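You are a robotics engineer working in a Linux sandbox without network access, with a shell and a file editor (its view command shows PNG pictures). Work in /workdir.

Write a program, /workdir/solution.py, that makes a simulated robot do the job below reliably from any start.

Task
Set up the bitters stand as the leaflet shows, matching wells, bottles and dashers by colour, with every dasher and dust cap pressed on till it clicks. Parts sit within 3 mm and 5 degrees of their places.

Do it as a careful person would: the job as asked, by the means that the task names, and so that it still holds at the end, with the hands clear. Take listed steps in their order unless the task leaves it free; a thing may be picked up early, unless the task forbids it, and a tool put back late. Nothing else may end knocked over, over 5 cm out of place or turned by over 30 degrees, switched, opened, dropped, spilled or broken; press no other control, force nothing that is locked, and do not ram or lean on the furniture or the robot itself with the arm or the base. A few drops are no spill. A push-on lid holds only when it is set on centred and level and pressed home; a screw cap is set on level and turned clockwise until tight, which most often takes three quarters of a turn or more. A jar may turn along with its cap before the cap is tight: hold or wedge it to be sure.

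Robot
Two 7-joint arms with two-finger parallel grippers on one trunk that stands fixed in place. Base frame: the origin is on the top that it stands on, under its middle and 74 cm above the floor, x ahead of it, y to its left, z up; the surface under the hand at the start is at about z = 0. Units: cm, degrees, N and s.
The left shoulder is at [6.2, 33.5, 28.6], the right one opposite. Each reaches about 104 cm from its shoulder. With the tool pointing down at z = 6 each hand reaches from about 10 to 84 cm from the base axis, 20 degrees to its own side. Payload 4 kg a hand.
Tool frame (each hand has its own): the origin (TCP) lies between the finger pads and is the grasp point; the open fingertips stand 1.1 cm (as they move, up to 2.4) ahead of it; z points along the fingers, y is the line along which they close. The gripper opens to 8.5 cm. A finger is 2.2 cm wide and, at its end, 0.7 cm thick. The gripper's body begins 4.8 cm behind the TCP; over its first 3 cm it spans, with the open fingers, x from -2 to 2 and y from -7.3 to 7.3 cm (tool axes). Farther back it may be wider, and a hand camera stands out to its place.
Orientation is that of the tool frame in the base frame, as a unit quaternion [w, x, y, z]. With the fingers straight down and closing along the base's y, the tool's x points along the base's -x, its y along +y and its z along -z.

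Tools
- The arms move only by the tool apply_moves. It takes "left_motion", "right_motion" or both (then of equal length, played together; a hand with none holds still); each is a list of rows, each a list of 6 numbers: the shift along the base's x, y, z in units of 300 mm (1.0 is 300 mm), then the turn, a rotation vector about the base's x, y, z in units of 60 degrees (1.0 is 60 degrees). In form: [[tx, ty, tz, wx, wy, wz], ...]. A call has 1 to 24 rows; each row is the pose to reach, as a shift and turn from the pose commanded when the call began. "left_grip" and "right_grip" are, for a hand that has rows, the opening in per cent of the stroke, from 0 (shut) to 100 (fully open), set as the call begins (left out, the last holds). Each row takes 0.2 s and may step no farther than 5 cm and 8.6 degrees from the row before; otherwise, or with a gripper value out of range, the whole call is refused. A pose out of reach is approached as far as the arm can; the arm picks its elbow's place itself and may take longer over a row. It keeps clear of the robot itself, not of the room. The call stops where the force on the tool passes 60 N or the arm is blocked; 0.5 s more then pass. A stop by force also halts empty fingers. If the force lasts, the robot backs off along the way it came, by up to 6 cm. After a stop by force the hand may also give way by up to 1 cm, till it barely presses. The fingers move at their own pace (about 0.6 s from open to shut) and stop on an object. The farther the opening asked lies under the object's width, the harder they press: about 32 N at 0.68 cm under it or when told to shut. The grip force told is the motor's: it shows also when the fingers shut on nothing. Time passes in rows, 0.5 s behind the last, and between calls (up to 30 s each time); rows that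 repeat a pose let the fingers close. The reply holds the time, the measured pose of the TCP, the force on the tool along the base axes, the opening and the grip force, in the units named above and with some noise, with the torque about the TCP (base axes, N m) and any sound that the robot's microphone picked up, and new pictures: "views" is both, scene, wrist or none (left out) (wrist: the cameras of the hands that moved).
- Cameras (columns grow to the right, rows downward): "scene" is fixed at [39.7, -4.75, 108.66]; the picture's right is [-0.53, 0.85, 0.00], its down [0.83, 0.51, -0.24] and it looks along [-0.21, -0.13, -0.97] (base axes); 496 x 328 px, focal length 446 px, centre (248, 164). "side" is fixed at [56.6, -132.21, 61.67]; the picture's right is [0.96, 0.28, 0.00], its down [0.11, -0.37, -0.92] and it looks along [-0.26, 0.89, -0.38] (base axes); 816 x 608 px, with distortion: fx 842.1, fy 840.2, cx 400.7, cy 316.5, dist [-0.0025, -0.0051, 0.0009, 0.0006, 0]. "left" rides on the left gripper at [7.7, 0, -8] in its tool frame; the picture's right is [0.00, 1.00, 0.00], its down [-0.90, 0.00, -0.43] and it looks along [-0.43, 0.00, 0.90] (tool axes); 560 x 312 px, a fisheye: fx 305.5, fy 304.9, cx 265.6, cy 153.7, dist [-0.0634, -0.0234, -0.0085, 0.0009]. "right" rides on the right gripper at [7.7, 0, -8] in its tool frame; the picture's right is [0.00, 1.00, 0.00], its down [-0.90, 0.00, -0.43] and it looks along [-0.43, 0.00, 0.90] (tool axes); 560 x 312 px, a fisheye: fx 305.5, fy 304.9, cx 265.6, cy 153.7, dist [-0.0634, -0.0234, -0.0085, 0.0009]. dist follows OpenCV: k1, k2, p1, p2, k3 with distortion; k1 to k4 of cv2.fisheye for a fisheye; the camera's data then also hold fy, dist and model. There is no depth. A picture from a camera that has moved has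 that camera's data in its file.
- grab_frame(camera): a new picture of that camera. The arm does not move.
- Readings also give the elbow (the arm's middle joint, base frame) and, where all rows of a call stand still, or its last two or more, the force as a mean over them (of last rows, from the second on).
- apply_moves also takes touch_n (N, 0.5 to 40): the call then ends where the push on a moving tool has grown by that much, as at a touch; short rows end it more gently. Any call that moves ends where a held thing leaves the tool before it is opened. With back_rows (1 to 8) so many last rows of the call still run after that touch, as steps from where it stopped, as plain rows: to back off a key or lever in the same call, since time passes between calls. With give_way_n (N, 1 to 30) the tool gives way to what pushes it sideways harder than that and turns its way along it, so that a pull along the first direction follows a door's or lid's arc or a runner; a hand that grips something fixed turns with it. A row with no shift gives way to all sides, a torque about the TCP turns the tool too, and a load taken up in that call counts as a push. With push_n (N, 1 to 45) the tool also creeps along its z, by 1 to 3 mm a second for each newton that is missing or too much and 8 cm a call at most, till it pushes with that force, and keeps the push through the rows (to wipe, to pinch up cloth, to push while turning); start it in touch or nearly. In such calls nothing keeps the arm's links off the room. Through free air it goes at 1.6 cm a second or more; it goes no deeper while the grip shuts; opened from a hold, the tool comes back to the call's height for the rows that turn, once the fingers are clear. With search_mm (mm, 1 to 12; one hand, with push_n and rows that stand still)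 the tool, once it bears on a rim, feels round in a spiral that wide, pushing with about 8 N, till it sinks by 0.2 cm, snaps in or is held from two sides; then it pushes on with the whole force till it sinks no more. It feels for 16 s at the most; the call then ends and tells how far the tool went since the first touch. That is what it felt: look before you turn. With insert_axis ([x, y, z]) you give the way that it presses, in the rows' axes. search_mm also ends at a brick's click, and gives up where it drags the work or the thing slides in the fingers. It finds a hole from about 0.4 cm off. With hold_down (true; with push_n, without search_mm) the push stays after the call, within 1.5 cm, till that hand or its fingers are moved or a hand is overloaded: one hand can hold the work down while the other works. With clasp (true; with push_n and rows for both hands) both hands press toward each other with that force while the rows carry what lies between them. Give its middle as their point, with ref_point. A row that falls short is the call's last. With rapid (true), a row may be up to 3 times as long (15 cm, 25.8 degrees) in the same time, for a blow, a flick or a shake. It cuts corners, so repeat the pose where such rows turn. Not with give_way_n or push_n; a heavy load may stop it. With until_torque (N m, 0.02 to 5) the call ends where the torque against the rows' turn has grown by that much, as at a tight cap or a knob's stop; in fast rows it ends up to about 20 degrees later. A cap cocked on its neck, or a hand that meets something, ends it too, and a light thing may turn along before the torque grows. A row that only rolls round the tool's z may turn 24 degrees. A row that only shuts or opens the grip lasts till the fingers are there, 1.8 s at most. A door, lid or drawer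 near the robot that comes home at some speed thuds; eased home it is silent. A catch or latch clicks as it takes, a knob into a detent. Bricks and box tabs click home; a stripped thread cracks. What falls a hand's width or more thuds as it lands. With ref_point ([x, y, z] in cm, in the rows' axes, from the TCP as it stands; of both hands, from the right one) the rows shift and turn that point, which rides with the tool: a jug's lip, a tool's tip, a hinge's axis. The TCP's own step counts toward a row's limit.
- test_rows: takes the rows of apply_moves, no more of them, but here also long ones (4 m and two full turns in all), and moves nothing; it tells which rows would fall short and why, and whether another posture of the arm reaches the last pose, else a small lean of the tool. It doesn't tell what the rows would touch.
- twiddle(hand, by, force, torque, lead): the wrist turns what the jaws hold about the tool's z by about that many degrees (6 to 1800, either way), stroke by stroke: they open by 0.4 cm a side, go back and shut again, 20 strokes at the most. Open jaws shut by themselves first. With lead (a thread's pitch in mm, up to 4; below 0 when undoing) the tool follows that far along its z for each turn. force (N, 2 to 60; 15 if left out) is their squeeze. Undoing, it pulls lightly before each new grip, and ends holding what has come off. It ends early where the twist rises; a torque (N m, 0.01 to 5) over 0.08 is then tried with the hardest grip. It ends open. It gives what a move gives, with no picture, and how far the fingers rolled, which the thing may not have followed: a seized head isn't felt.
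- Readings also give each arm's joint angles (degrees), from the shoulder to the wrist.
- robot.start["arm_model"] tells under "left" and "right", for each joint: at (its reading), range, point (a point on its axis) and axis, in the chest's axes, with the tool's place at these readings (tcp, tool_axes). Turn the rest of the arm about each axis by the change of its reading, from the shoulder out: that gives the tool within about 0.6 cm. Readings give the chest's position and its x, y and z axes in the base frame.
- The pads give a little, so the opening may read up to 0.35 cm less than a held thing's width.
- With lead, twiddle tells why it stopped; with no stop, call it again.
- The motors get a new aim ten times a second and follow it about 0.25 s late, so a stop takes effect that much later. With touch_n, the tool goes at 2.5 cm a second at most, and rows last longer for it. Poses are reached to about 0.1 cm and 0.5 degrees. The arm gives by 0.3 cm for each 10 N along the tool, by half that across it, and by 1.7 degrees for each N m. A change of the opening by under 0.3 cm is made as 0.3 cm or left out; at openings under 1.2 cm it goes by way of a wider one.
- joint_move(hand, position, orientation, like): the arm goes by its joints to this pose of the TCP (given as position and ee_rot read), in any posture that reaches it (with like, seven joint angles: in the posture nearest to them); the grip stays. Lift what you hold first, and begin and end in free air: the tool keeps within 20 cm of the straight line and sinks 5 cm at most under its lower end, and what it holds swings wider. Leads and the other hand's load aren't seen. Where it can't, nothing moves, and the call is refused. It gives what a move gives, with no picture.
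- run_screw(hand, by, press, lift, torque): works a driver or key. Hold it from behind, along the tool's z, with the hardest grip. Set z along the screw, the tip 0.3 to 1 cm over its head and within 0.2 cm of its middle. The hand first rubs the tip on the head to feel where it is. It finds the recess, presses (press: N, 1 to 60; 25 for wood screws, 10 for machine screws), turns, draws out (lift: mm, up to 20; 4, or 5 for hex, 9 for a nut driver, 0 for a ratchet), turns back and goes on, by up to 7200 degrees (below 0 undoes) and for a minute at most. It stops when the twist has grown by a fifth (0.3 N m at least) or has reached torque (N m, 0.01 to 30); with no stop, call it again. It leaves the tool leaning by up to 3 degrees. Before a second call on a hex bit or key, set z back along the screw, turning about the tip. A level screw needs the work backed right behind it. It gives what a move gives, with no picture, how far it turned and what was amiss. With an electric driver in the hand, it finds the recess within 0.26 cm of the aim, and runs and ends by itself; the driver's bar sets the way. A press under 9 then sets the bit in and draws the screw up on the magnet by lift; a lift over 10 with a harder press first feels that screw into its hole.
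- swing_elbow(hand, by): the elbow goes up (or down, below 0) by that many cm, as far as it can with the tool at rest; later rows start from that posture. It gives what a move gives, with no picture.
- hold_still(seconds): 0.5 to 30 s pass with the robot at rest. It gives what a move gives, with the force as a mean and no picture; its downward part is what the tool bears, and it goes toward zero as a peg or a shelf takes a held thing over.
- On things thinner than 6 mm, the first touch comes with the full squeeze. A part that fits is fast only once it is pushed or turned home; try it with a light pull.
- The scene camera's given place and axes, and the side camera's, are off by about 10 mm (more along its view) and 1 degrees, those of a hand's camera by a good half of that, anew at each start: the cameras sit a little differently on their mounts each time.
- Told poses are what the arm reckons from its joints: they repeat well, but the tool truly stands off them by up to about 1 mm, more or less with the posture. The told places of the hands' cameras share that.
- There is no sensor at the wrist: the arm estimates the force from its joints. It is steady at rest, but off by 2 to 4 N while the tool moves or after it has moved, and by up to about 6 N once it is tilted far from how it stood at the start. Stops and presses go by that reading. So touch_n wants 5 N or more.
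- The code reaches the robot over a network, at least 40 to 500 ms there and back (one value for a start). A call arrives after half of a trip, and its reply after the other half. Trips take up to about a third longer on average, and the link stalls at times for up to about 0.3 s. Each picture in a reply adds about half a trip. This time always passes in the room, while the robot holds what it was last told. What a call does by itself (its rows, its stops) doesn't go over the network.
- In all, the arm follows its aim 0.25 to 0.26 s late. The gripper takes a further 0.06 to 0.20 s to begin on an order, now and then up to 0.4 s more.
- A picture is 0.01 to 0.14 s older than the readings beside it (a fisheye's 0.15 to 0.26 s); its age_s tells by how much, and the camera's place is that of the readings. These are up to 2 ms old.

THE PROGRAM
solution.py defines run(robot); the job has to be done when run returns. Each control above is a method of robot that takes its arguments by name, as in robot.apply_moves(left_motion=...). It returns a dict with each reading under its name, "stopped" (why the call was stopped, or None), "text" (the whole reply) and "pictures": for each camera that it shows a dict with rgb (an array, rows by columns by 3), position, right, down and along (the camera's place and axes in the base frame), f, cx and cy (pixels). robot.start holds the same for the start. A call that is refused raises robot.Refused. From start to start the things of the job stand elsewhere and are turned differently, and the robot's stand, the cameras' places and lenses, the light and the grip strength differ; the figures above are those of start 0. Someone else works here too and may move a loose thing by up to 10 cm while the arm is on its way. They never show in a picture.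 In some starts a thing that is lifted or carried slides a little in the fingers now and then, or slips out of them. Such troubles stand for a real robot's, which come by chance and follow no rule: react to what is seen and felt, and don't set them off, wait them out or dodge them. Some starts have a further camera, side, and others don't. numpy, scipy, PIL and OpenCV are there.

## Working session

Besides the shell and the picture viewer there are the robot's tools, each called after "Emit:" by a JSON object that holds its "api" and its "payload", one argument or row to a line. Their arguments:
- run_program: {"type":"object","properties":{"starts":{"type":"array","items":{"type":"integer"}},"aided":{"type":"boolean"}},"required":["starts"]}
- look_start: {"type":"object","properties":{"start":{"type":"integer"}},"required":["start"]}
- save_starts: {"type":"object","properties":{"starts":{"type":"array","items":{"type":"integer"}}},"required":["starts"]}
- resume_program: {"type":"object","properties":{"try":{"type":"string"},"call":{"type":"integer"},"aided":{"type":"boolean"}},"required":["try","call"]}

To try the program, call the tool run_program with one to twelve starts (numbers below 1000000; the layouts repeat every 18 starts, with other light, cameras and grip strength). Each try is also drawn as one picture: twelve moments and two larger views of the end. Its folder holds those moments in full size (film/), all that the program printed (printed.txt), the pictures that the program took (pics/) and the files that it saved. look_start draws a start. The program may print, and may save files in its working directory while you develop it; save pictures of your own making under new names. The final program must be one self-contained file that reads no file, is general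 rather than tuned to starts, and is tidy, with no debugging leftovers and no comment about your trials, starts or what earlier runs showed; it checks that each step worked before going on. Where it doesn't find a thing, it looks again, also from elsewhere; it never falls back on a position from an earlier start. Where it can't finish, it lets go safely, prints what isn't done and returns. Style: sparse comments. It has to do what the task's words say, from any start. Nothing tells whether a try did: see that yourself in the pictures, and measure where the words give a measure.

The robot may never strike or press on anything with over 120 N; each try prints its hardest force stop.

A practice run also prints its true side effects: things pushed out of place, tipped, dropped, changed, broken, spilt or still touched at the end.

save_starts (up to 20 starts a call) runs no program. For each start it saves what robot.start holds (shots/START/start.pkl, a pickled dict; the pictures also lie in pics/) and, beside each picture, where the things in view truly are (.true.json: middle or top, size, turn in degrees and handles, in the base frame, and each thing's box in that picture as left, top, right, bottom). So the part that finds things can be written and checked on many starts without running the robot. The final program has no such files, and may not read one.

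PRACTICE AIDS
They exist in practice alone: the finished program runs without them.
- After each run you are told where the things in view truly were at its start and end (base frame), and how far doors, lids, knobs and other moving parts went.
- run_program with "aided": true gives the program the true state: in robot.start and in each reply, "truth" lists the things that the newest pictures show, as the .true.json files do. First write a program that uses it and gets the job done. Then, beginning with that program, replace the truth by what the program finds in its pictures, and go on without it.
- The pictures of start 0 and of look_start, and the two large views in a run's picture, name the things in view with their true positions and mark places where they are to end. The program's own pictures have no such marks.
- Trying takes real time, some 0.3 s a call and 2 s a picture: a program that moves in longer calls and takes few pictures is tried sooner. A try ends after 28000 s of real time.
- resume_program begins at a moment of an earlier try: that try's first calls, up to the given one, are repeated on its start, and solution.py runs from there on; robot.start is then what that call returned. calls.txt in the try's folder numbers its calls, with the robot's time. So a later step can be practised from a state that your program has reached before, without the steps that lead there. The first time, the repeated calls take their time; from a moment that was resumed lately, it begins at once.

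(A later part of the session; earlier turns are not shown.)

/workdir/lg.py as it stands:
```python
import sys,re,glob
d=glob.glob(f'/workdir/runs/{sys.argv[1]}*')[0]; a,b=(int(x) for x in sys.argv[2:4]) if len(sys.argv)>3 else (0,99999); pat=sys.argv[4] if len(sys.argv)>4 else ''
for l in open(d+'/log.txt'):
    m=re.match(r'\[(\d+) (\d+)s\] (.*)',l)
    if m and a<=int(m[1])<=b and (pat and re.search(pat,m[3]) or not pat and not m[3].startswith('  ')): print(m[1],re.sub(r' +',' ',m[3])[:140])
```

Emit:
{"api": "run_program", "payload": {
  "starts": [36,37,38,40,42,43,46,48,49,50,51,53]
}}

```text
start 36: the program ran to its end; ended at 33 s after 18 calls; force stops 0; side effects: none; picture: runs/022_start36/film.png
truly, at the start (base frame, cm): bitters stand middle [27.5, -4.1, 2.1], turned -44.0 degrees; red bitters bottle middle [7.2, -8.4, 6.8], turned -96.0 degrees; green bitters bottle middle [11.7, 20.4, 6.8], turned 31.0 degrees; yellow bitters bottle middle [1.3, 13.4, 6.8], turned 135.0 degrees; purple bitters bottle middle [10.0, 0.2, 6.8], turned -137.0 degrees; red dasher middle [32.5, -21.8, 3.0], turned 101.0 degrees; dust cap middle [48.5, -25.8, 1.1], turned 154.0 degrees; green dasher middle [19.8, -18.5, 3.0], turned -2.0 degrees; dust cap middle [45.3, -19.9, 1.1], turned 112.0 degrees; yellow dasher middle [40.1, -47.6, 3.0], turned 103.0 degrees; dust cap middle [44.3, -24.4, 1.1], turned 92.0 degrees; purple dasher middle [32.8, -29.6, 3.6], turned 135.0 degrees; dust cap middle [53.0, -26.5, 1.1], turned 146.0 degrees; white button middle [53.6, -51.1, 0.9], turned -45.0 degrees; red button middle [57.5, -54.9, 0.9], turned -45.0 degrees; yellow button middle [61.4, -58.8, 0.9], turned -45.0 degrees
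truly, at the end (base frame, cm): bitters stand middle [27.5, -4.1, 2.1], turned -44.0 degrees; red bitters bottle middle [7.2, -8.4, 6.8], turned -96.0 degrees; green bitters bottle middle [11.7, 20.4, 6.8], turned 31.0 degrees; yellow bitters bottle middle [1.3, 13.4, 6.8], turned 135.0 degrees; purple bitters bottle middle [10.0, 0.2, 6.8], turned -137.0 degrees; red dasher middle [32.5, -21.8, 3.0], turned 101.0 degrees; dust cap middle [48.5, -25.8, 1.1], turned 154.0 degrees; green dasher middle [19.8, -18.5, 3.0], turned -2.0 degrees; dust cap middle [45.3, -19.9, 1.1], turned 112.0 degrees; yellow dasher middle [40.1, -47.6, 3.0], turned 103.0 degrees; dust cap middle [44.3, -24.4, 1.1], turned 92.0 degrees; purple dasher middle [32.8, -29.6, 3.6], turned 135.0 degrees; dust cap middle [53.0, -26.5, 1.1], turned 146.0 degrees; leaflet middle [42.4, 8.3, 13.3], turned -42.0 degrees; white button middle [53.6, -51.1, 0.9], turned -45.0 degrees; red button middle [57.5, -54.9, 0.9], turned -45.0 degrees
[18] CRASH NoWay('no free way for the left arm') [('views', 1240), ('use', 1231), ('park', 1227), ('travel', 1217), ('route', 981)]
[18] end: home 0, sim 33s real 33s cpu 2s

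start 37: the program ran to its end; ended at 710 s after 419 calls; force stops 0; side effects: none; picture: runs/022_start37/film.png
truly, at the start (base frame, cm): bitters stand middle [36.3, 3.6, 2.1], turned -88.0 degrees; red bitters bottle middle [15.3, 9.8, 6.8], turned 122.0 degrees; green bitters bottle middle [26.4, 32.5, 6.8], turned 2.0 degrees; yellow bitters bottle middle [16.5, 18.6, 6.8], turned -1.0 degrees; purple bitters bottle middle [27.5, 23.7, 6.8], turned -34.0 degrees; red dasher middle [26.5, -16.2, 3.0], turned 30.0 degrees; dust cap middle [44.2, -22.0, 1.1], turned 70.0 degrees; green dasher middle [28.4, -9.3, 3.0], turned -94.0 degrees; dust cap middle [28.2, -35.9, 1.1], turned 5.0 degrees; yellow dasher middle [8.1, -20.8, 3.0], turned 32.0 degrees; dust cap middle [49.3, -17.9, 1.1], turned -148.0 degrees; purple dasher middle [17.0, -7.6, 3.6], turned 92.0 degrees; dust cap middle [40.7, -18.6, 1.1], turned 34.0 degrees; leaflet middle [58.2, 14.4, 13.3], turned -83.0 degrees; nozzle middle [36.3, -48.6, 2.5], turned 172.0 degrees; nozzle rest middle [36.3, -49.5, 0.7], turned -90.0 degrees
truly, at the end (base frame, cm): bitters stand middle [36.3, 3.6, 2.1], turned -88.0 degrees; red bitters bottle middle [35.9, 14.6, 8.0], turned 122.0 degrees; green bitters bottle middle [36.2, 7.3, 8.0], turned 2.0 degrees; yellow bitters bottle middle [36.5, -0.1, 8.0], turned -1.0 degrees; purple bitters bottle middle [36.8, -7.4, 8.0], turned -34.0 degrees; red dasher middle [35.9, 14.6, 16.3], turned 75.0 degrees; dust cap middle [36.5, -0.1, 18.9], turned 69.0 degrees; green dasher middle [36.2, 7.3, 16.3], turned -109.0 degrees; dust cap middle [36.8, -7.4, 18.9], turned 5.0 degrees; yellow dasher middle [36.5, -0.1, 16.3], turned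 32.0 degrees; dust cap middle [36.2, 7.3, 18.9], turned -149.0 degrees; purple dasher middle [36.8, -7.4, 16.3], turned 93.0 degrees; dust cap middle [35.9, 14.6, 18.9], turned 33.0 degrees
[324] Setback: the black dust cap is no longer where it was.
[419] end: home 12, sim 710s real 844s cpu 62s

start 38: the program ran to its end; ended at 548 s after 305 calls; force stops 0; side effects: none; picture: runs/022_start38/film.png
truly, at the start (base frame, cm): bitters stand middle [39.9, -2.1, 2.1], turned 90.0 degrees; red bitters bottle middle [28.3, 5.6, 6.8], turned 19.0 degrees; green bitters bottle middle [36.5, 23.6, 6.8], turned -39.0 degrees; yellow bitters bottle middle [14.8, 20.4, 6.8], turned 63.0 degrees; purple bitters bottle middle [24.5, 15.8, 6.8], turned 35.0 degrees; red dasher middle [8.7, -20.8, 3.0], turned 108.0 degrees; dust cap middle [27.3, -16.0, 1.1], turned 77.0 degrees; green dasher middle [25.3, -7.5, 3.0], turned 15.0 degrees; dust cap middle [42.8, -31.2, 1.1], turned 54.0 degrees; yellow dasher middle [15.6, -32.7, 3.0], turned -167.0 degrees; dust cap middle [41.0, -20.5, 1.1], turned 104.0 degrees; purple dasher middle [16.2, -13.3, 3.0], turned 33.0 degrees; dust cap middle [33.3, -29.2, 1.1], turned -86.0 degrees; leaflet middle [58.6, -5.5, 13.3], turned -85.0 degrees; drying block middle [22.3, -27.0, 1.0], turned -90.0 degrees; nozzle middle [36.3, -58.6, 2.5], turned 172.0 degrees
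truly, at the end (base frame, cm): bitters stand middle [39.9, -2.1, 2.1], turned 90.0 degrees; red bitters bottle middle [39.7, -13.2, 8.0], turned 18.0 degrees; green bitters bottle middle [39.8, -5.7, 8.0], turned -39.0 degrees; yellow bitters bottle middle [40.0, 1.5, 8.0], turned 63.0 degrees; purple bitters bottle middle [39.9, 9.0, 8.0], turned 35.0 degrees; red dasher middle [39.7, -13.2, 16.3], turned 108.0 degrees; dust cap middle [27.3, -16.0, 1.1], turned 77.0 degrees; green dasher middle [39.8, -5.7, 16.3], turned 13.0 degrees; dust cap middle [42.8, -31.2, 1.1], turned 54.0 degrees; yellow dasher middle [15.3, -33.1, 3.0], turned -166.0 degrees; dust cap middle [41.0, -20.5, 1.1], turned 104.0 degrees; purple dasher middle [39.9, 9.0, 16.3], turned 34.0 degrees; dust cap middle [33.3, -29.2, 1.1], turned -86.0 degrees; drying block middle [22.3, -27.0, 1.0], turned -90.0 degrees; white button middle [21.8, -54.0, 0.9], turned -90.0 degrees; blue button middle [27.6, -54.0, 0.9], turned -90.0 degrees
[134] Setback: the purple bottle is no longer where it was.
[303] Setback: the fingers did not close on the yellow dasher.
[305] CRASH Trouble('the left arm did not get there: None') [('work', 1507), ('recover', 1482), ('move', 321), ('follow', 315), ('send', 303)]
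[305] end: home 7, sim 548s real 677s cpu 57s

start 40: the program ran to its end; ended at 861 s after 430 calls; force stops 0; side effects: none; picture: runs/022_start40/film.png
truly, at the start (base frame, cm): bitters stand middle [42.1, 0.7, 2.1], turned 93.0 degrees; red bitters bottle middle [18.2, 7.3, 6.8], turned 58.0 degrees; green bitters bottle middle [23.0, 21.3, 6.8], turned -77.0 degrees; yellow bitters bottle middle [27.4, 41.7, 6.8], turned 47.0 degrees; purple bitters bottle middle [29.9, 13.8, 6.8], turned 83.0 degrees; red dasher middle [16.5, -18.7, 3.0], turned -88.0 degrees; dust cap middle [27.6, -12.9, 1.1], turned -13.0 degrees; green dasher middle [11.0, 6.8, 3.0], turned -71.0 degrees; dust cap middle [44.8, -18.6, 1.1], turned 43.0 degrees; yellow dasher middle [28.3, -28.5, 3.0], turned -99.0 degrees; dust cap middle [32.9, -10.2, 1.1], turned 83.0 degrees; purple dasher middle [27.5, -2.6, 3.0], turned 49.0 degrees; dust cap middle [42.6, -32.9, 1.1], turned -53.0 degrees; leaflet middle [59.1, 3.9, 13.3], turned -92.0 degrees; nozzle middle [36.3, -48.6, 2.5], turned 172.0 degrees; nozzle rest middle [36.3, -49.5, 0.7], turned -90.0 degrees
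truly, at the end (base frame, cm): bitters stand middle [42.1, 0.7, 2.1], turned 93.0 degrees; red bitters bottle middle [42.7, -10.3, 8.0], turned 59.0 degrees; green bitters bottle middle [42.3, -3.0, 8.0], turned -77.0 degrees; yellow bitters bottle middle [41.9, 4.4, 8.0], turned 48.0 degrees; purple bitters bottle middle [41.5, 11.9, 8.0], turned 84.0 degrees; red dasher middle [42.7, -10.3, 16.3], turned -103.0 degrees; dust cap middle [42.7, -10.3, 18.9], turned -13.0 degrees; green dasher middle [42.3, -3.0, 16.3], turned -71.0 degrees; dust cap middle [41.9, 4.4, 18.9], turned 43.0 degrees; yellow dasher middle [41.9, 4.4, 16.3], turned -145.0 degrees; dust cap middle [42.3, -3.0, 18.9], turned 83.0 degrees; purple dasher middle [41.5, 11.9, 16.3], turned 49.0 degrees; dust cap middle [29.2, 46.5, 0.6], turned -180.0 degrees
[352] Setback: the black dust cap is no longer where it was.
[418] No click was heard from the black dust cap.
[430] end: home 12, sim 860s real 1013s cpu 66s

start 42: the program ran to its end; ended at 896 s after 467 calls; force stops 0; side effects: none; picture: runs/022_start42/film.png
truly, at the start (base frame, cm): bitters stand middle [36.7, 9.8, 2.1], turned -89.0 degrees; red bitters bottle middle [22.9, 29.0, 6.8], turned -174.0 degrees; green bitters bottle middle [43.8, 36.0, 6.8], turned -38.0 degrees; yellow bitters bottle middle [15.9, 34.2, 6.8], turned 12.0 degrees; purple bitters bottle middle [33.1, 35.8, 6.8], turned 9.0 degrees; red dasher middle [35.3, -21.6, 3.0], turned 126.0 degrees; dust cap middle [31.6, -10.9, 1.1], turned -12.0 degrees; green dasher middle [29.4, -3.1, 3.0], turned 11.0 degrees; dust cap middle [27.5, -18.8, 1.1], turned 60.0 degrees; yellow dasher middle [4.6, -15.5, 3.0], turned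 -152.0 degrees; dust cap middle [36.3, -14.6, 1.1], turned -168.0 degrees; purple dasher middle [8.8, -0.5, 3.0], turned -44.0 degrees; dust cap middle [44.6, -18.1, 1.1], turned -16.0 degrees; leaflet middle [53.8, 6.6, 13.3], turned -86.0 degrees; nozzle middle [36.3, -43.6, 2.5], turned 172.0 degrees; nozzle rest middle [36.3, -44.5, 0.7], turned -90.0 degrees
truly, at the end (base frame, cm): bitters stand middle [36.7, 9.8, 2.1], turned -89.0 degrees; red bitters bottle middle [36.6, 20.9, 8.0], turned -174.0 degrees; green bitters bottle middle [36.6, 13.6, 8.0], turned -37.0 degrees; yellow bitters bottle middle [36.8, 6.2, 8.0], turned 44.0 degrees; purple bitters bottle middle [37.0, -1.2, 8.0], turned 24.0 degrees; red dasher middle [36.6, 20.9, 16.3], turned 96.0 degrees; dust cap middle [36.8, 6.2, 18.9], turned -13.0 degrees; green dasher middle [36.6, 13.6, 16.3], turned 11.0 degrees; dust cap middle [37.0, -1.2, 18.9], turned 61.0 degrees; yellow dasher middle [36.8, 6.2, 16.3], turned -152.0 degrees; dust cap middle [36.6, 13.6, 18.9], turned -164.0 degrees; purple dasher middle [37.0, -1.2, 16.3], turned -119.0 degrees; dust cap middle [36.6, 20.9, 18.9], turned -1.0 degrees
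[110] Setback: the purple bottle is no longer where it was.
[297] Setback: there is no way to carry the purple dasher.
[467] end: home 12, sim 896s real 1032s cpu 83s

start 43: the program ran to its end; ended at 601 s after 361 calls; force stops 0; side effects: bit dasher2 is still touched; picture: runs/022_start43/film.png
truly, at the start (base frame, cm): bitters stand middle [31.6, -3.4, 2.1], turned -94.0 degrees; red bitters bottle middle [8.6, 9.1, 6.8], turned -8.0 degrees; green bitters bottle middle [31.4, 35.1, 6.8], turned -18.0 degrees; yellow bitters bottle middle [20.6, 30.7, 6.8], turned 70.0 degrees; purple bitters bottle middle [27.2, 19.2, 6.8], turned 111.0 degrees; red dasher middle [22.3, -19.9, 3.6], turned 90.0 degrees; dust cap middle [38.9, -14.1, 1.1], turned -127.0 degrees; green dasher middle [15.9, -8.5, 3.0], turned 96.0 degrees; dust cap middle [28.6, -24.4, 1.1], turned -123.0 degrees; yellow dasher middle [13.8, -28.1, 1.3], turned -97.0 degrees; dust cap middle [51.4, -16.2, 1.1], turned 70.0 degrees; purple dasher middle [13.3, -15.4, 3.0], turned -148.0 degrees; dust cap middle [43.6, -19.3, 1.1], turned 83.0 degrees; leaflet middle [49.7, 15.0, 13.3], turned -91.0 degrees; nozzle middle [36.3, -48.6, 2.5], turned 172.0 degrees; drying block middle [22.3, -17.0, 1.0], turned -90.0 degrees
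truly, at the end (base frame, cm): bitters stand middle [31.6, -3.4, 2.1], turned -94.0 degrees; red bitters bottle middle [32.5, 7.6, 8.0], turned -8.0 degrees; green bitters bottle middle [31.9, 0.3, 8.0], turned -18.0 degrees; yellow bitters bottle middle [31.3, -7.0, 8.0], turned 71.0 degrees; purple bitters bottle middle [30.9, -14.5, 8.0], turned 126.0 degrees; red dasher middle [32.5, 7.6, 16.3], turned 89.0 degrees; dust cap middle [38.9, -14.1, 1.1], turned -127.0 degrees; green dasher middle [31.9, 0.3, 16.3], turned 110.0 degrees; dust cap middle [28.6, -24.4, 1.1], turned -123.0 degrees; yellow dasher middle [17.5, 5.0, 3.9], turned 165.0 degrees; dust cap middle [51.4, -16.2, 1.1], turned 70.0 degrees; purple dasher middle [30.9, -14.5, 16.3], turned -149.0 degrees; dust cap middle [43.6, -19.3, 1.1], turned 83.0 degrees; drying block middle [22.3, -17.0, 1.0], turned -90.0 degrees; leaflet middle [49.7, 15.0, 13.3], turned -91.0 degrees
[92] Setback: the purple bottle is no longer where it was.
[196] Setback: the green bottle is no longer where it was.
[359] Setback: there is no way to carry the yellow dasher.
[361] CRASH Trouble('there is no way to carry the yellow dasher') [('run', 1514), ('work', 1507), ('recover', 1480), ('set_down', 1359), ('carry', 1342)]
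[361] end: home 7, sim 601s real 749s cpu 78s

start 46: the program ran to its end; ended at 80 s after 51 calls; force stops 0; side effects: none; picture: runs/022_start46/film.png
truly, at the start (base frame, cm): bitters stand middle [41.2, 7.2, 2.1], turned -8.0 degrees; red bitters bottle middle [26.0, -12.1, 6.8], turned 8.0 degrees; green bitters bottle middle [12.8, -8.4, 6.8], turned -126.0 degrees; yellow bitters bottle middle [8.0, -16.7, 6.8], turned 73.0 degrees; purple bitters bottle middle [15.3, -0.1, 6.8], turned 12.0 degrees; red dasher middle [50.2, -5.4, 3.6], turned 178.0 degrees; dust cap middle [57.5, -10.7, 1.1], turned -100.0 degrees; green dasher middle [55.1, -15.1, 3.0], turned 94.0 degrees; dust cap middle [63.7, -0.7, 1.1], turned 155.0 degrees; yellow dasher middle [64.2, -8.8, 3.0], turned 72.0 degrees; dust cap middle [67.7, 10.6, 1.1], turned -14.0 degrees; purple dasher middle [43.2, -14.7, 1.4], turned 2.0 degrees; dust cap middle [71.3, 19.1, 1.1], turned 106.0 degrees; leaflet middle [42.3, 28.0, 13.3], turned 11.0 degrees; drying block middle [47.3, -5.3, 1.0], turned -2.0 degrees
truly, at the end (base frame, cm): bitters stand middle [41.2, 7.2, 2.1], turned -8.0 degrees; red bitters bottle middle [26.0, -12.1, 6.8], turned 8.0 degrees; green bitters bottle middle [12.8, -8.4, 6.8], turned -126.0 degrees; yellow bitters bottle middle [8.0, -16.7, 6.8], turned 73.0 degrees; purple bitters bottle middle [15.3, -0.1, 6.8], turned 12.0 degrees; red dasher middle [50.2, -5.4, 3.6], turned 178.0 degrees; dust cap middle [57.5, -10.7, 1.1], turned -100.0 degrees; green dasher middle [55.1, -15.1, 3.0], turned 94.0 degrees; dust cap middle [63.7, -0.7, 1.1], turned 155.0 degrees; yellow dasher middle [64.2, -8.8, 3.0], turned 72.0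 degrees; dust cap middle [67.7, 10.6, 1.1], turned -14.0 degrees; purple dasher middle [43.2, -14.7, 1.4], turned 2.0 degrees; dust cap middle [71.3, 19.1, 1.1], turned 106.0 degrees; leaflet middle [42.3, 28.0, 13.3], turned 11.0 degrees; drying block middle [47.3, -5.3, 1.0], turned -2.0 degrees
[51] CRASH NoWay('no free way for the right arm') [('views', 1240), ('use', 1231), ('park', 1227), ('travel', 1217), ('route', 981)]
[51] end: home 0, sim 79s real 94s cpu 6s

start 48: the program ran to its end; ended at 942 s after 544 calls; force stops 0; side effects: none; picture: runs/022_start48/film.png
truly, at the start (base frame, cm): bitters stand middle [36.0, -15.5, 2.1], turned -84.0 degrees; red bitters bottle middle [11.7, 5.8, 6.8], turned -86.0 degrees; green bitters bottle middle [39.8, 22.5, 6.8], turned -61.0 degrees; yellow bitters bottle middle [12.2, 18.0, 6.8], turned 106.0 degrees; purple bitters bottle middle [26.1, 5.0, 6.8], turned 4.0 degrees; red dasher middle [26.3, -32.8, 1.4], turned -92.0 degrees; dust cap middle [32.9, -41.8, 1.1], turned 75.0 degrees; green dasher middle [28.1, -21.2, 1.4], turned -60.0 degrees; dust cap middle [38.8, -39.7, 1.1], turned 58.0 degrees; yellow dasher middle [28.7, -37.6, 3.0], turned 50.0 degrees; dust cap middle [46.2, -44.7, 1.1], turned -178.0 degrees; purple dasher middle [18.6, -29.4, 3.6], turned 86.0 degrees; dust cap middle [27.3, -49.2, 1.1], turned -24.0 degrees; leaflet middle [56.3, -20.4, 13.3], turned -90.0 degrees; nozzle middle [36.3, -68.6, 2.5], turned 172.0 degrees; blue button middle [27.6, -64.0, 0.9], turned -90.0 degrees
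truly, at the end (base frame, cm): bitters stand middle [36.0, -15.5, 2.1], turned -84.0 degrees; red bitters bottle middle [34.9, -4.5, 8.0], turned -86.0 degrees; green bitters bottle middle [35.7, -11.9, 8.0], turned -61.0 degrees; yellow bitters bottle middle [36.4, -19.1, 8.0], turned 107.0 degrees; purple bitters bottle middle [37.2, -26.7, 8.0], turned 4.0 degrees; red dasher middle [34.9, -4.5, 16.3], turned -40.0 degrees; dust cap middle [34.9, -4.5, 18.9], turned 76.0 degrees; green dasher middle [35.7, -11.9, 16.3], turned -131.0 degrees; dust cap middle [36.4, -19.1, 18.9], turned 59.0 degrees; yellow dasher middle [36.4, -19.1, 16.3], turned 52.0 degrees; dust cap middle [37.2, -26.7, 18.9], turned -116.0 degrees; purple dasher middle [37.2, -26.7, 16.3], turned 86.0 degrees; dust cap middle [35.7, -11.9, 18.9], turned -23.0 degrees
[112] Setback: the red bottle is no longer where it was.
[293] Setback: the green dasher is not between the fingers.
[544] end: home 12, sim 942s real 1067s cpu 75s

start 49: the program ran to its end; ended at 961 s after 521 calls; force stops 0; side effects: none; picture: runs/022_start49/film.png
truly, at the start (base frame, cm): bitters stand middle [41.0, 3.8, 2.1], turned -92.0 degrees; red bitters bottle middle [24.7, 28.2, 6.8], turned -90.0 degrees; green bitters bottle middle [30.2, 38.1, 6.8], turned -137.0 degrees; yellow bitters bottle middle [15.3, 28.1, 6.8], turned 150.0 degrees; purple bitters bottle middle [29.3, 15.7, 6.8], turned -171.0 degrees; red dasher middle [10.6, -10.8, 3.6], turned 92.0 degrees; dust cap middle [32.7, -20.3, 1.1], turned 89.0 degrees; green dasher middle [10.2, 0.7, 3.6], turned 92.0 degrees; dust cap middle [21.7, -17.2, 1.1], turned 126.0 degrees; yellow dasher middle [23.1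, -34.7, 3.0], turned 146.0 degrees; dust cap middle [36.7, -21.4, 1.1], turned 55.0 degrees; purple dasher middle [20.5, -9.7, 3.0], turned -82.0 degrees; dust cap middle [39.4, -16.8, 1.1], turned -12.0 degrees; leaflet middle [60.7, 2.9, 13.3], turned -93.0 degrees; nozzle middle [36.3, -48.6, 2.5], turned 172.0 degrees; blue button middle [27.6, -44.0, 0.9], turned -90.0 degrees
truly, at the end (base frame, cm): bitters stand middle [41.0, 3.8, 2.1], turned -92.0 degrees; red bitters bottle middle [41.5, 14.9, 8.0], turned -90.0 degrees; green bitters bottle middle [41.2, 7.5, 8.0], turned -136.0 degrees; yellow bitters bottle middle [40.9, 0.1, 8.0], turned 150.0 degrees; purple bitters bottle middle [40.6, -7.3, 8.0], turned 175.0 degrees; red dasher middle [41.5, 14.9, 16.3], turned 92.0 degrees; dust cap middle [40.9, 0.1, 18.9], turned 90.0 degrees; green dasher middle [41.2, 7.5, 16.3], turned 62.0 degrees; dust cap middle [40.6, -7.3, 18.9], turned 125.0 degrees; yellow dasher middle [40.9, 0.1, 16.3], turned 100.0 degrees; dust cap middle [41.2, 7.5, 18.9], turned 56.0 degrees; purple dasher middle [40.6, -7.3, 16.3], turned -82.0 degrees; dust cap middle [41.5, 14.9, 18.9], turned -16.0 degrees
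[162] Setback: there is no way to carry the yellow bottle.
[281] Setback: the yellow dasher is no longer where it was.
[448] Setback: the purple dasher is not where it belongs.
[521] end: home 12, sim 961s real 1082s cpu 86s

start 50: the program ran to its end; ended at 435 s after 256 calls; force stops 0; side effects: none; picture: runs/022_start50/film.png
truly, at the start (base frame, cm): bitters stand middle [32.0, 11.8, 2.1], turned 89.0 degrees; red bitters bottle middle [2.7, 18.4, 6.8], turned 31.0 degrees; green bitters bottle middle [31.9, 39.0, 6.8], turned -139.0 degrees; yellow bitters bottle middle [23.2, 41.7, 6.8], turned -53.0 degrees; purple bitters bottle middle [12.8, 23.0, 6.8], turned 136.0 degrees; red dasher middle [15.1, -15.3, 3.6], turned 84.0 degrees; dust cap middle [35.6, -20.4, 1.1], turned 148.0 degrees; green dasher middle [9.7, 5.4, 3.0], turned 82.0 degrees; dust cap middle [26.4, -12.7, 1.1], turned -126.0 degrees; yellow dasher middle [16.5, -29.4, 1.3], turned 173.0 degrees; dust cap middle [24.4, -3.5, 1.1], turned 68.0 degrees; purple dasher middle [15.7, -9.5, 3.6], turned 84.0 degrees; dust cap middle [35.9, -11.4, 1.1], turned 168.0 degrees; leaflet middle [49.1, 15.7, 13.3], turned -85.0 degrees; nozzle middle [31.3, -43.6, 2.5], turned 172.0 degrees; nozzle rest middle [31.3, -44.5, 0.7], turned -90.0 degrees
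truly, at the end (base frame, cm): bitters stand middle [32.0, 11.8, 2.1], turned 89.0 degrees; red bitters bottle middle [31.8, 0.7, 8.0], turned 32.0 degrees; green bitters bottle middle [32.1, 8.1, 8.0], turned -158.0 degrees; yellow bitters bottle middle [32.2, 15.6, 8.0], turned -60.0 degrees; purple bitters bottle middle [32.2, 22.9, 8.0], turned 136.0 degrees; red dasher middle [31.8, 0.7, 16.3], turned 84.0 degrees; dust cap middle [35.6, -20.4, 1.1], turned 148.0 degrees; green dasher middle [11.9, 9.5, 1.4], turned 149.0 degrees; dust cap middle [26.4, -12.7, 1.1], turned -126.0 degrees; yellow dasher middle [16.5, -29.4, 1.3], turned 173.0 degrees; dust cap middle [24.4, -3.5, 1.1], turned 68.0 degrees; purple dasher middle [32.2, 22.9, 16.3], turned 8.0 degrees; dust cap middle [35.9, -11.4, 1.1], turned 168.0 degrees; leaflet middle [49.1, 15.7, 13.3], turned -85.0 degrees; drying block middle [15.4, -12.4, 1.0], turned -96.0 degrees
[237] Setback: the right arm did not get there: stopped in row 1 (right hand): the held thing left the tool; the commanded pose is now the measured one.
[256] CRASH NoWay('no free way for the right arm') [('views', 1240), ('use', 1231), ('park', 1227), ('travel', 1217), ('route', 981)]
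[256] end: home 6, sim 435s real 545s cpu 41s

start 51: the program ran to its end; ended at 788 s after 466 calls; force stops 0; side effects: none; picture: runs/022_start51/film.png
truly, at the start (base frame, cm): bitters stand middle [38.2, -5.8, 2.1], turned -71.0 degrees; red bitters bottle middle [13.4, 9.3, 6.8], turned 33.0 degrees; green bitters bottle middle [42.2, 18.3, 6.8], turned -30.0 degrees; yellow bitters bottle middle [7.9, 23.4, 6.8], turned -79.0 degrees; purple bitters bottle middle [34.9, 17.1, 6.8], turned -88.0 degrees; red dasher middle [4.6, -24.6, 3.0], turned -72.0 degrees; dust cap middle [31.8, -27.7, 1.1], turned 90.0 degrees; green dasher middle [16.0, -11.6, 3.0], turned 170.0 degrees; dust cap middle [31.8, -34.5, 1.1], turned -129.0 degrees; yellow dasher middle [17.7, -25.0, 3.0], turned 87.0 degrees; dust cap middle [36.6, -24.8, 1.1], turned 96.0 degrees; purple dasher middle [23.6, -20.4, 3.6], turned 92.0 degrees; dust cap middle [43.3, -36.1, 1.1], turned 9.0 degrees; nozzle middle [36.3, -58.6, 2.5], turned 172.0 degrees; nozzle rest middle [36.3, -59.5, 0.7], turned -90.0 degrees; blue button middle [27.6, -54.0, 0.9], turned -90.0 degrees
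truly, at the end (base frame, cm): bitters stand middle [38.2, -5.9, 2.1], turned -71.0 degrees; red bitters bottle middle [34.6, 4.7, 8.0], turned 33.0 degrees; green bitters bottle middle [37.0, -2.3, 8.0], turned -30.0 degrees; yellow bitters bottle middle [39.5, -9.3, 8.0], turned -64.0 degrees; purple bitters bottle middle [41.8, -16.4, 8.0], turned -88.0 degrees; red dasher middle [34.6, 4.7, 16.3], turned 15.0 degrees; dust cap middle [37.0, -2.3, 18.9], turned 90.0 degrees; green dasher middle [37.0, -2.3, 16.3], turned 170.0 degrees; dust cap middle [39.5, -9.3, 18.9], turned -132.0 degrees; yellow dasher middle [39.5, -9.3, 16.3], turned 60.0 degrees; dust cap middle [34.6, 4.7, 18.9], turned 96.0 degrees; purple dasher middle [41.8, -16.4, 16.3], turned 93.0 degrees; dust cap middle [41.8, -16.4, 18.9], turned 11.0 degrees
[133] Setback: the red bottle is no longer where it was.
[198] Setback: there is no way to carry the yellow bottle.
[466] end: home 12, sim 788s real 964s cpu 80s

start 53: the program ran to its end; ended at 840 s after 514 calls; force stops 0; side effects: none; picture: runs/022_start53/film.png
truly, at the start (base frame, cm): bitters stand middle [47.4, 5.0, 2.1], turned 4.0 degrees; red bitters bottle middle [27.7, -24.5, 6.8], turned -80.0 degrees; green bitters bottle middle [11.4, 5.1, 6.8], turned 90.0 degrees; yellow bitters bottle middle [6.2, -15.6, 6.8], turned -166.0 degrees; purple bitters bottle middle [25.4, 9.7, 6.8], turned 126.0 degrees; red dasher middle [74.9, -4.7, 3.0], turned -14.0 degrees; dust cap middle [54.2, -2.5, 1.1], turned -120.0 degrees; green dasher middle [50.5, -2.6, 1.3], turned 2.0 degrees; dust cap middle [76.3, 0.6, 1.1], turned 148.0 degrees; yellow dasher middle [68.5, -9.2, 3.6], turned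 -173.0 degrees; dust cap middle [70.6, -2.9, 1.1], turned -76.0 degrees; purple dasher middle [56.0, -2.9, 1.3], turned -1.0 degrees; dust cap middle [71.8, 9.2, 1.1], turned -129.0 degrees; leaflet middle [46.5, 28.1, 13.3], turned 0.0 degrees; drying block middle [59.9, -10.2, 1.0], turned 7.0 degrees
truly, at the end (base frame, cm): bitters stand middle [47.4, 5.0, 2.1], turned 4.0 degrees; red bitters bottle middle [36.4, 4.1, 8.0], turned -80.0 degrees; green bitters bottle middle [43.7, 4.8, 8.0], turned 89.0 degrees; yellow bitters bottle middle [51.2, 5.3, 8.0], turned -164.0 degrees; purple bitters bottle middle [58.5, 5.7, 8.0], turned 126.0 degrees; red dasher middle [36.4, 4.1, 16.3], turned -13.0 degrees; dust cap middle [36.4, 4.1, 18.9], turned -61.0 degrees; green dasher middle [43.7, 4.8, 16.3], turned -59.0 degrees; dust cap middle [76.3, 0.6, 1.1], turned 148.0 degrees; yellow dasher middle [51.2, 5.3, 16.3], turned -175.0 degrees; dust cap middle [70.6, -2.9, 1.1], turned -76.0 degrees; purple dasher middle [58.5, 5.7, 16.3], turned -138.0 degrees; dust cap middle [71.8, 9.2, 1.1], turned -129.0 degrees; leaflet middle [46.5, 28.1, 13.3], turned 0.0 degrees; drying block middle [59.9, -10.2, 1.0], turned 7.0 degrees; blue button middle [94.0, -2.4, 0.9], turned 0.0 degrees
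[262] Setback: the red bottle is not where it belongs.
[510] Setback: the black dust cap is no longer where it was.
[514] CRASH Trouble('the left arm did not get there: stopped in row 5 (left hand): the arm was blocked; the commanded pose is now the measured one') [('survey', 1294), ('views', 1242), ('travel', 1219), ('follow', 315), ('send', 303)]
[514] end: home 9, sim 840s real 991s cpu 65s
```

```bash
cd /workdir && for s in 37 38 40 42 43 48 49 51 53; do echo "== $s"; python3 lg.py 022_start$s 0 9999 "." | grep -v "^[0-9]*  " | grep -B2 "no longer\|not between\|not where" | grep -v "^--\|PRINT" | cut -c1-100; done; echo; python3 lg.py 022_start40 400 430; python3 lg.py 022_start38 295 310;  python3 lg.py 022_start50 228 240
```

```text
== 37
323 pick black dust cap left [ 43.8 -22. 3.2 180. 15. ] 3.4800000000000004 10.4
324 track black dust cap [-0.12 -0.12 0. ] 0.83 0.0
== 38
133 pick purple bottle left [ 24.3 15.7 13.6 255. 15. ] 4.57 10.3
134 track purple bottle [-0.41 0.26 0.01] 0.11 0.25
== 40
351 pick black dust cap left [ 42.4 -32.3 3.2 105. 15. ] 3.4800000000000004 10.3
352 track black dust cap [0. 0. 0.] 0.83 0.0
== 42
109 pick purple bottle left [ 33.2 35.5 13.6 300. 15. ] 4.57 10.3
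110 track purple bottle [0.47 0.64 0.01] 0.12 0.21
== 43
91 pick purple bottle left [ 27.2 19. 13.6 270. 15. ] 4.57 10.3
92 track purple bottle [-0.85 0.8 -0. ] 0.09 0.26
195 pick green bottle right [ 31.1 34.9 13.6 225. 15. ] 4.57 10.3
196 track green bottle [0.08 0.13 0. ] 0.13 0.36
== 48
111 pick red bottle left [ 11.4 5.7 13.6 225. 15. ] 4.57 10.3
112 track red bottle [ 1.08 -0.44 -0. ] 0.15 0.17
290 track green dasher [ 0.25 0.39 -0. ] 0.72 0.42
293 track green dasher [ 0.07 -0.05 0.01] 1.0 0.33
== 49
280 pick yellow dasher left [ 22.9 -34.1 3.6 120. 15. ] 4.82 10.4
281 track yellow dasher [-0.24 -0.06 0. ] 0.67 0.0
448 load [ 0.02 -0.04 0.07] 0.2 0.79
448 track purple dasher [0.03 0.01 0.02] 1.0 0.26
== 51
132 pick red bottle left [ 13.1 9.1 13.6 225. 15. ] 4.57 10.3
133 track red bottle [ 0.96 -0.28 -0. ] 0.1 0.26
== 53
262 load [-0.01 0.04 -0.01] -0.1 0.46
262 track red bottle [0. 0. 0.] 1.0 0.0
509 pick black dust cap left [ 71.7 9.6 3.2 105. 15. ] 3.4800000000000004 10.3
510 track black dust cap [0.12 0.05 0. ] 0.81 0.0

402 load [-0. -0. -0.] 0.0 0.0
402 track purple dasher [-0.08 -0.13 0.01] 1.0 0.75
404 load [0. 0. 0.] 0.0 0.0
404 track purple dasher [-0. 0.01 -0.05] 1.0 0.8
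407 feel [0. 0.] dz 0.34 [-2.8 0.9 1. ] [0.02 0.01]
408 press 20 [-0.9 1.3 11.2] 21.43 False
409 press 23 [-2.9 0.4 18.2] 21.42 False
410 press 26 [-2.6 -0.9 23.8] 21.42 False
418 PRINT No click was heard from the black dust cap.
427 inspect purple bottle 0.31
427 inspect red bottle 0.31
427 inspect yellow bottle 0.13
427 inspect green bottle 0.24
427 inspect purple dasher 0.83
427 inspect green dasher 0.66
427 inspect yellow dasher 0.74
427 inspect red dasher 0.81
427 inspect black dust cap 0.78
427 inspect black dust cap 0.72
427 inspect black dust cap 0.67
427 inspect black dust cap 0.24
430 PRINT end: home 12, sim 860s real 1013s cpu 66s
297 pick yellow dasher left [ 15.9 -32.7 4.8 180. -15. ] 4.82 8.6
298 track yellow dasher [ 0.53 0. -0.01] 0.68 0.75
301 track yellow dasher [-0.03 -0.02 -0.06] 1.0 0.5
302 grip 0.71 32.9 [ 0.66 -0. 4.18]
303 PRINT Setback: the fingers did not close on the yellow dasher.
305 PRINT CRASH Trouble('the left arm did not get there: None') [('work', 1507), ('recover', 1482), ('move', 321), ('follow', 315), ('send', 303
305 Traceback (most recent call last):
305 PRINT end: home 7, sim 548s real 677s cpu 57s
229 pick green dasher right [ 9.9 5.7 3.6 225. -15. ] 4.82 10.1
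230 track green dasher [0.01 0.06 0. ] 0.8 0.87
233 track green dasher [ 0.01 -0.03 0.01] 1.0 0.74
234 grip 2.68 28.7 [ 0.52 -0.02 3.59]
237 apply_moves stopped in row 1 (right hand): the held thing left the tool; the commanded pose is now the measured one
237 PRINT Setback: the right arm did not get there: stopped in row 1 (right hand): the held thing left the tool; the commanded pose is now the m
```

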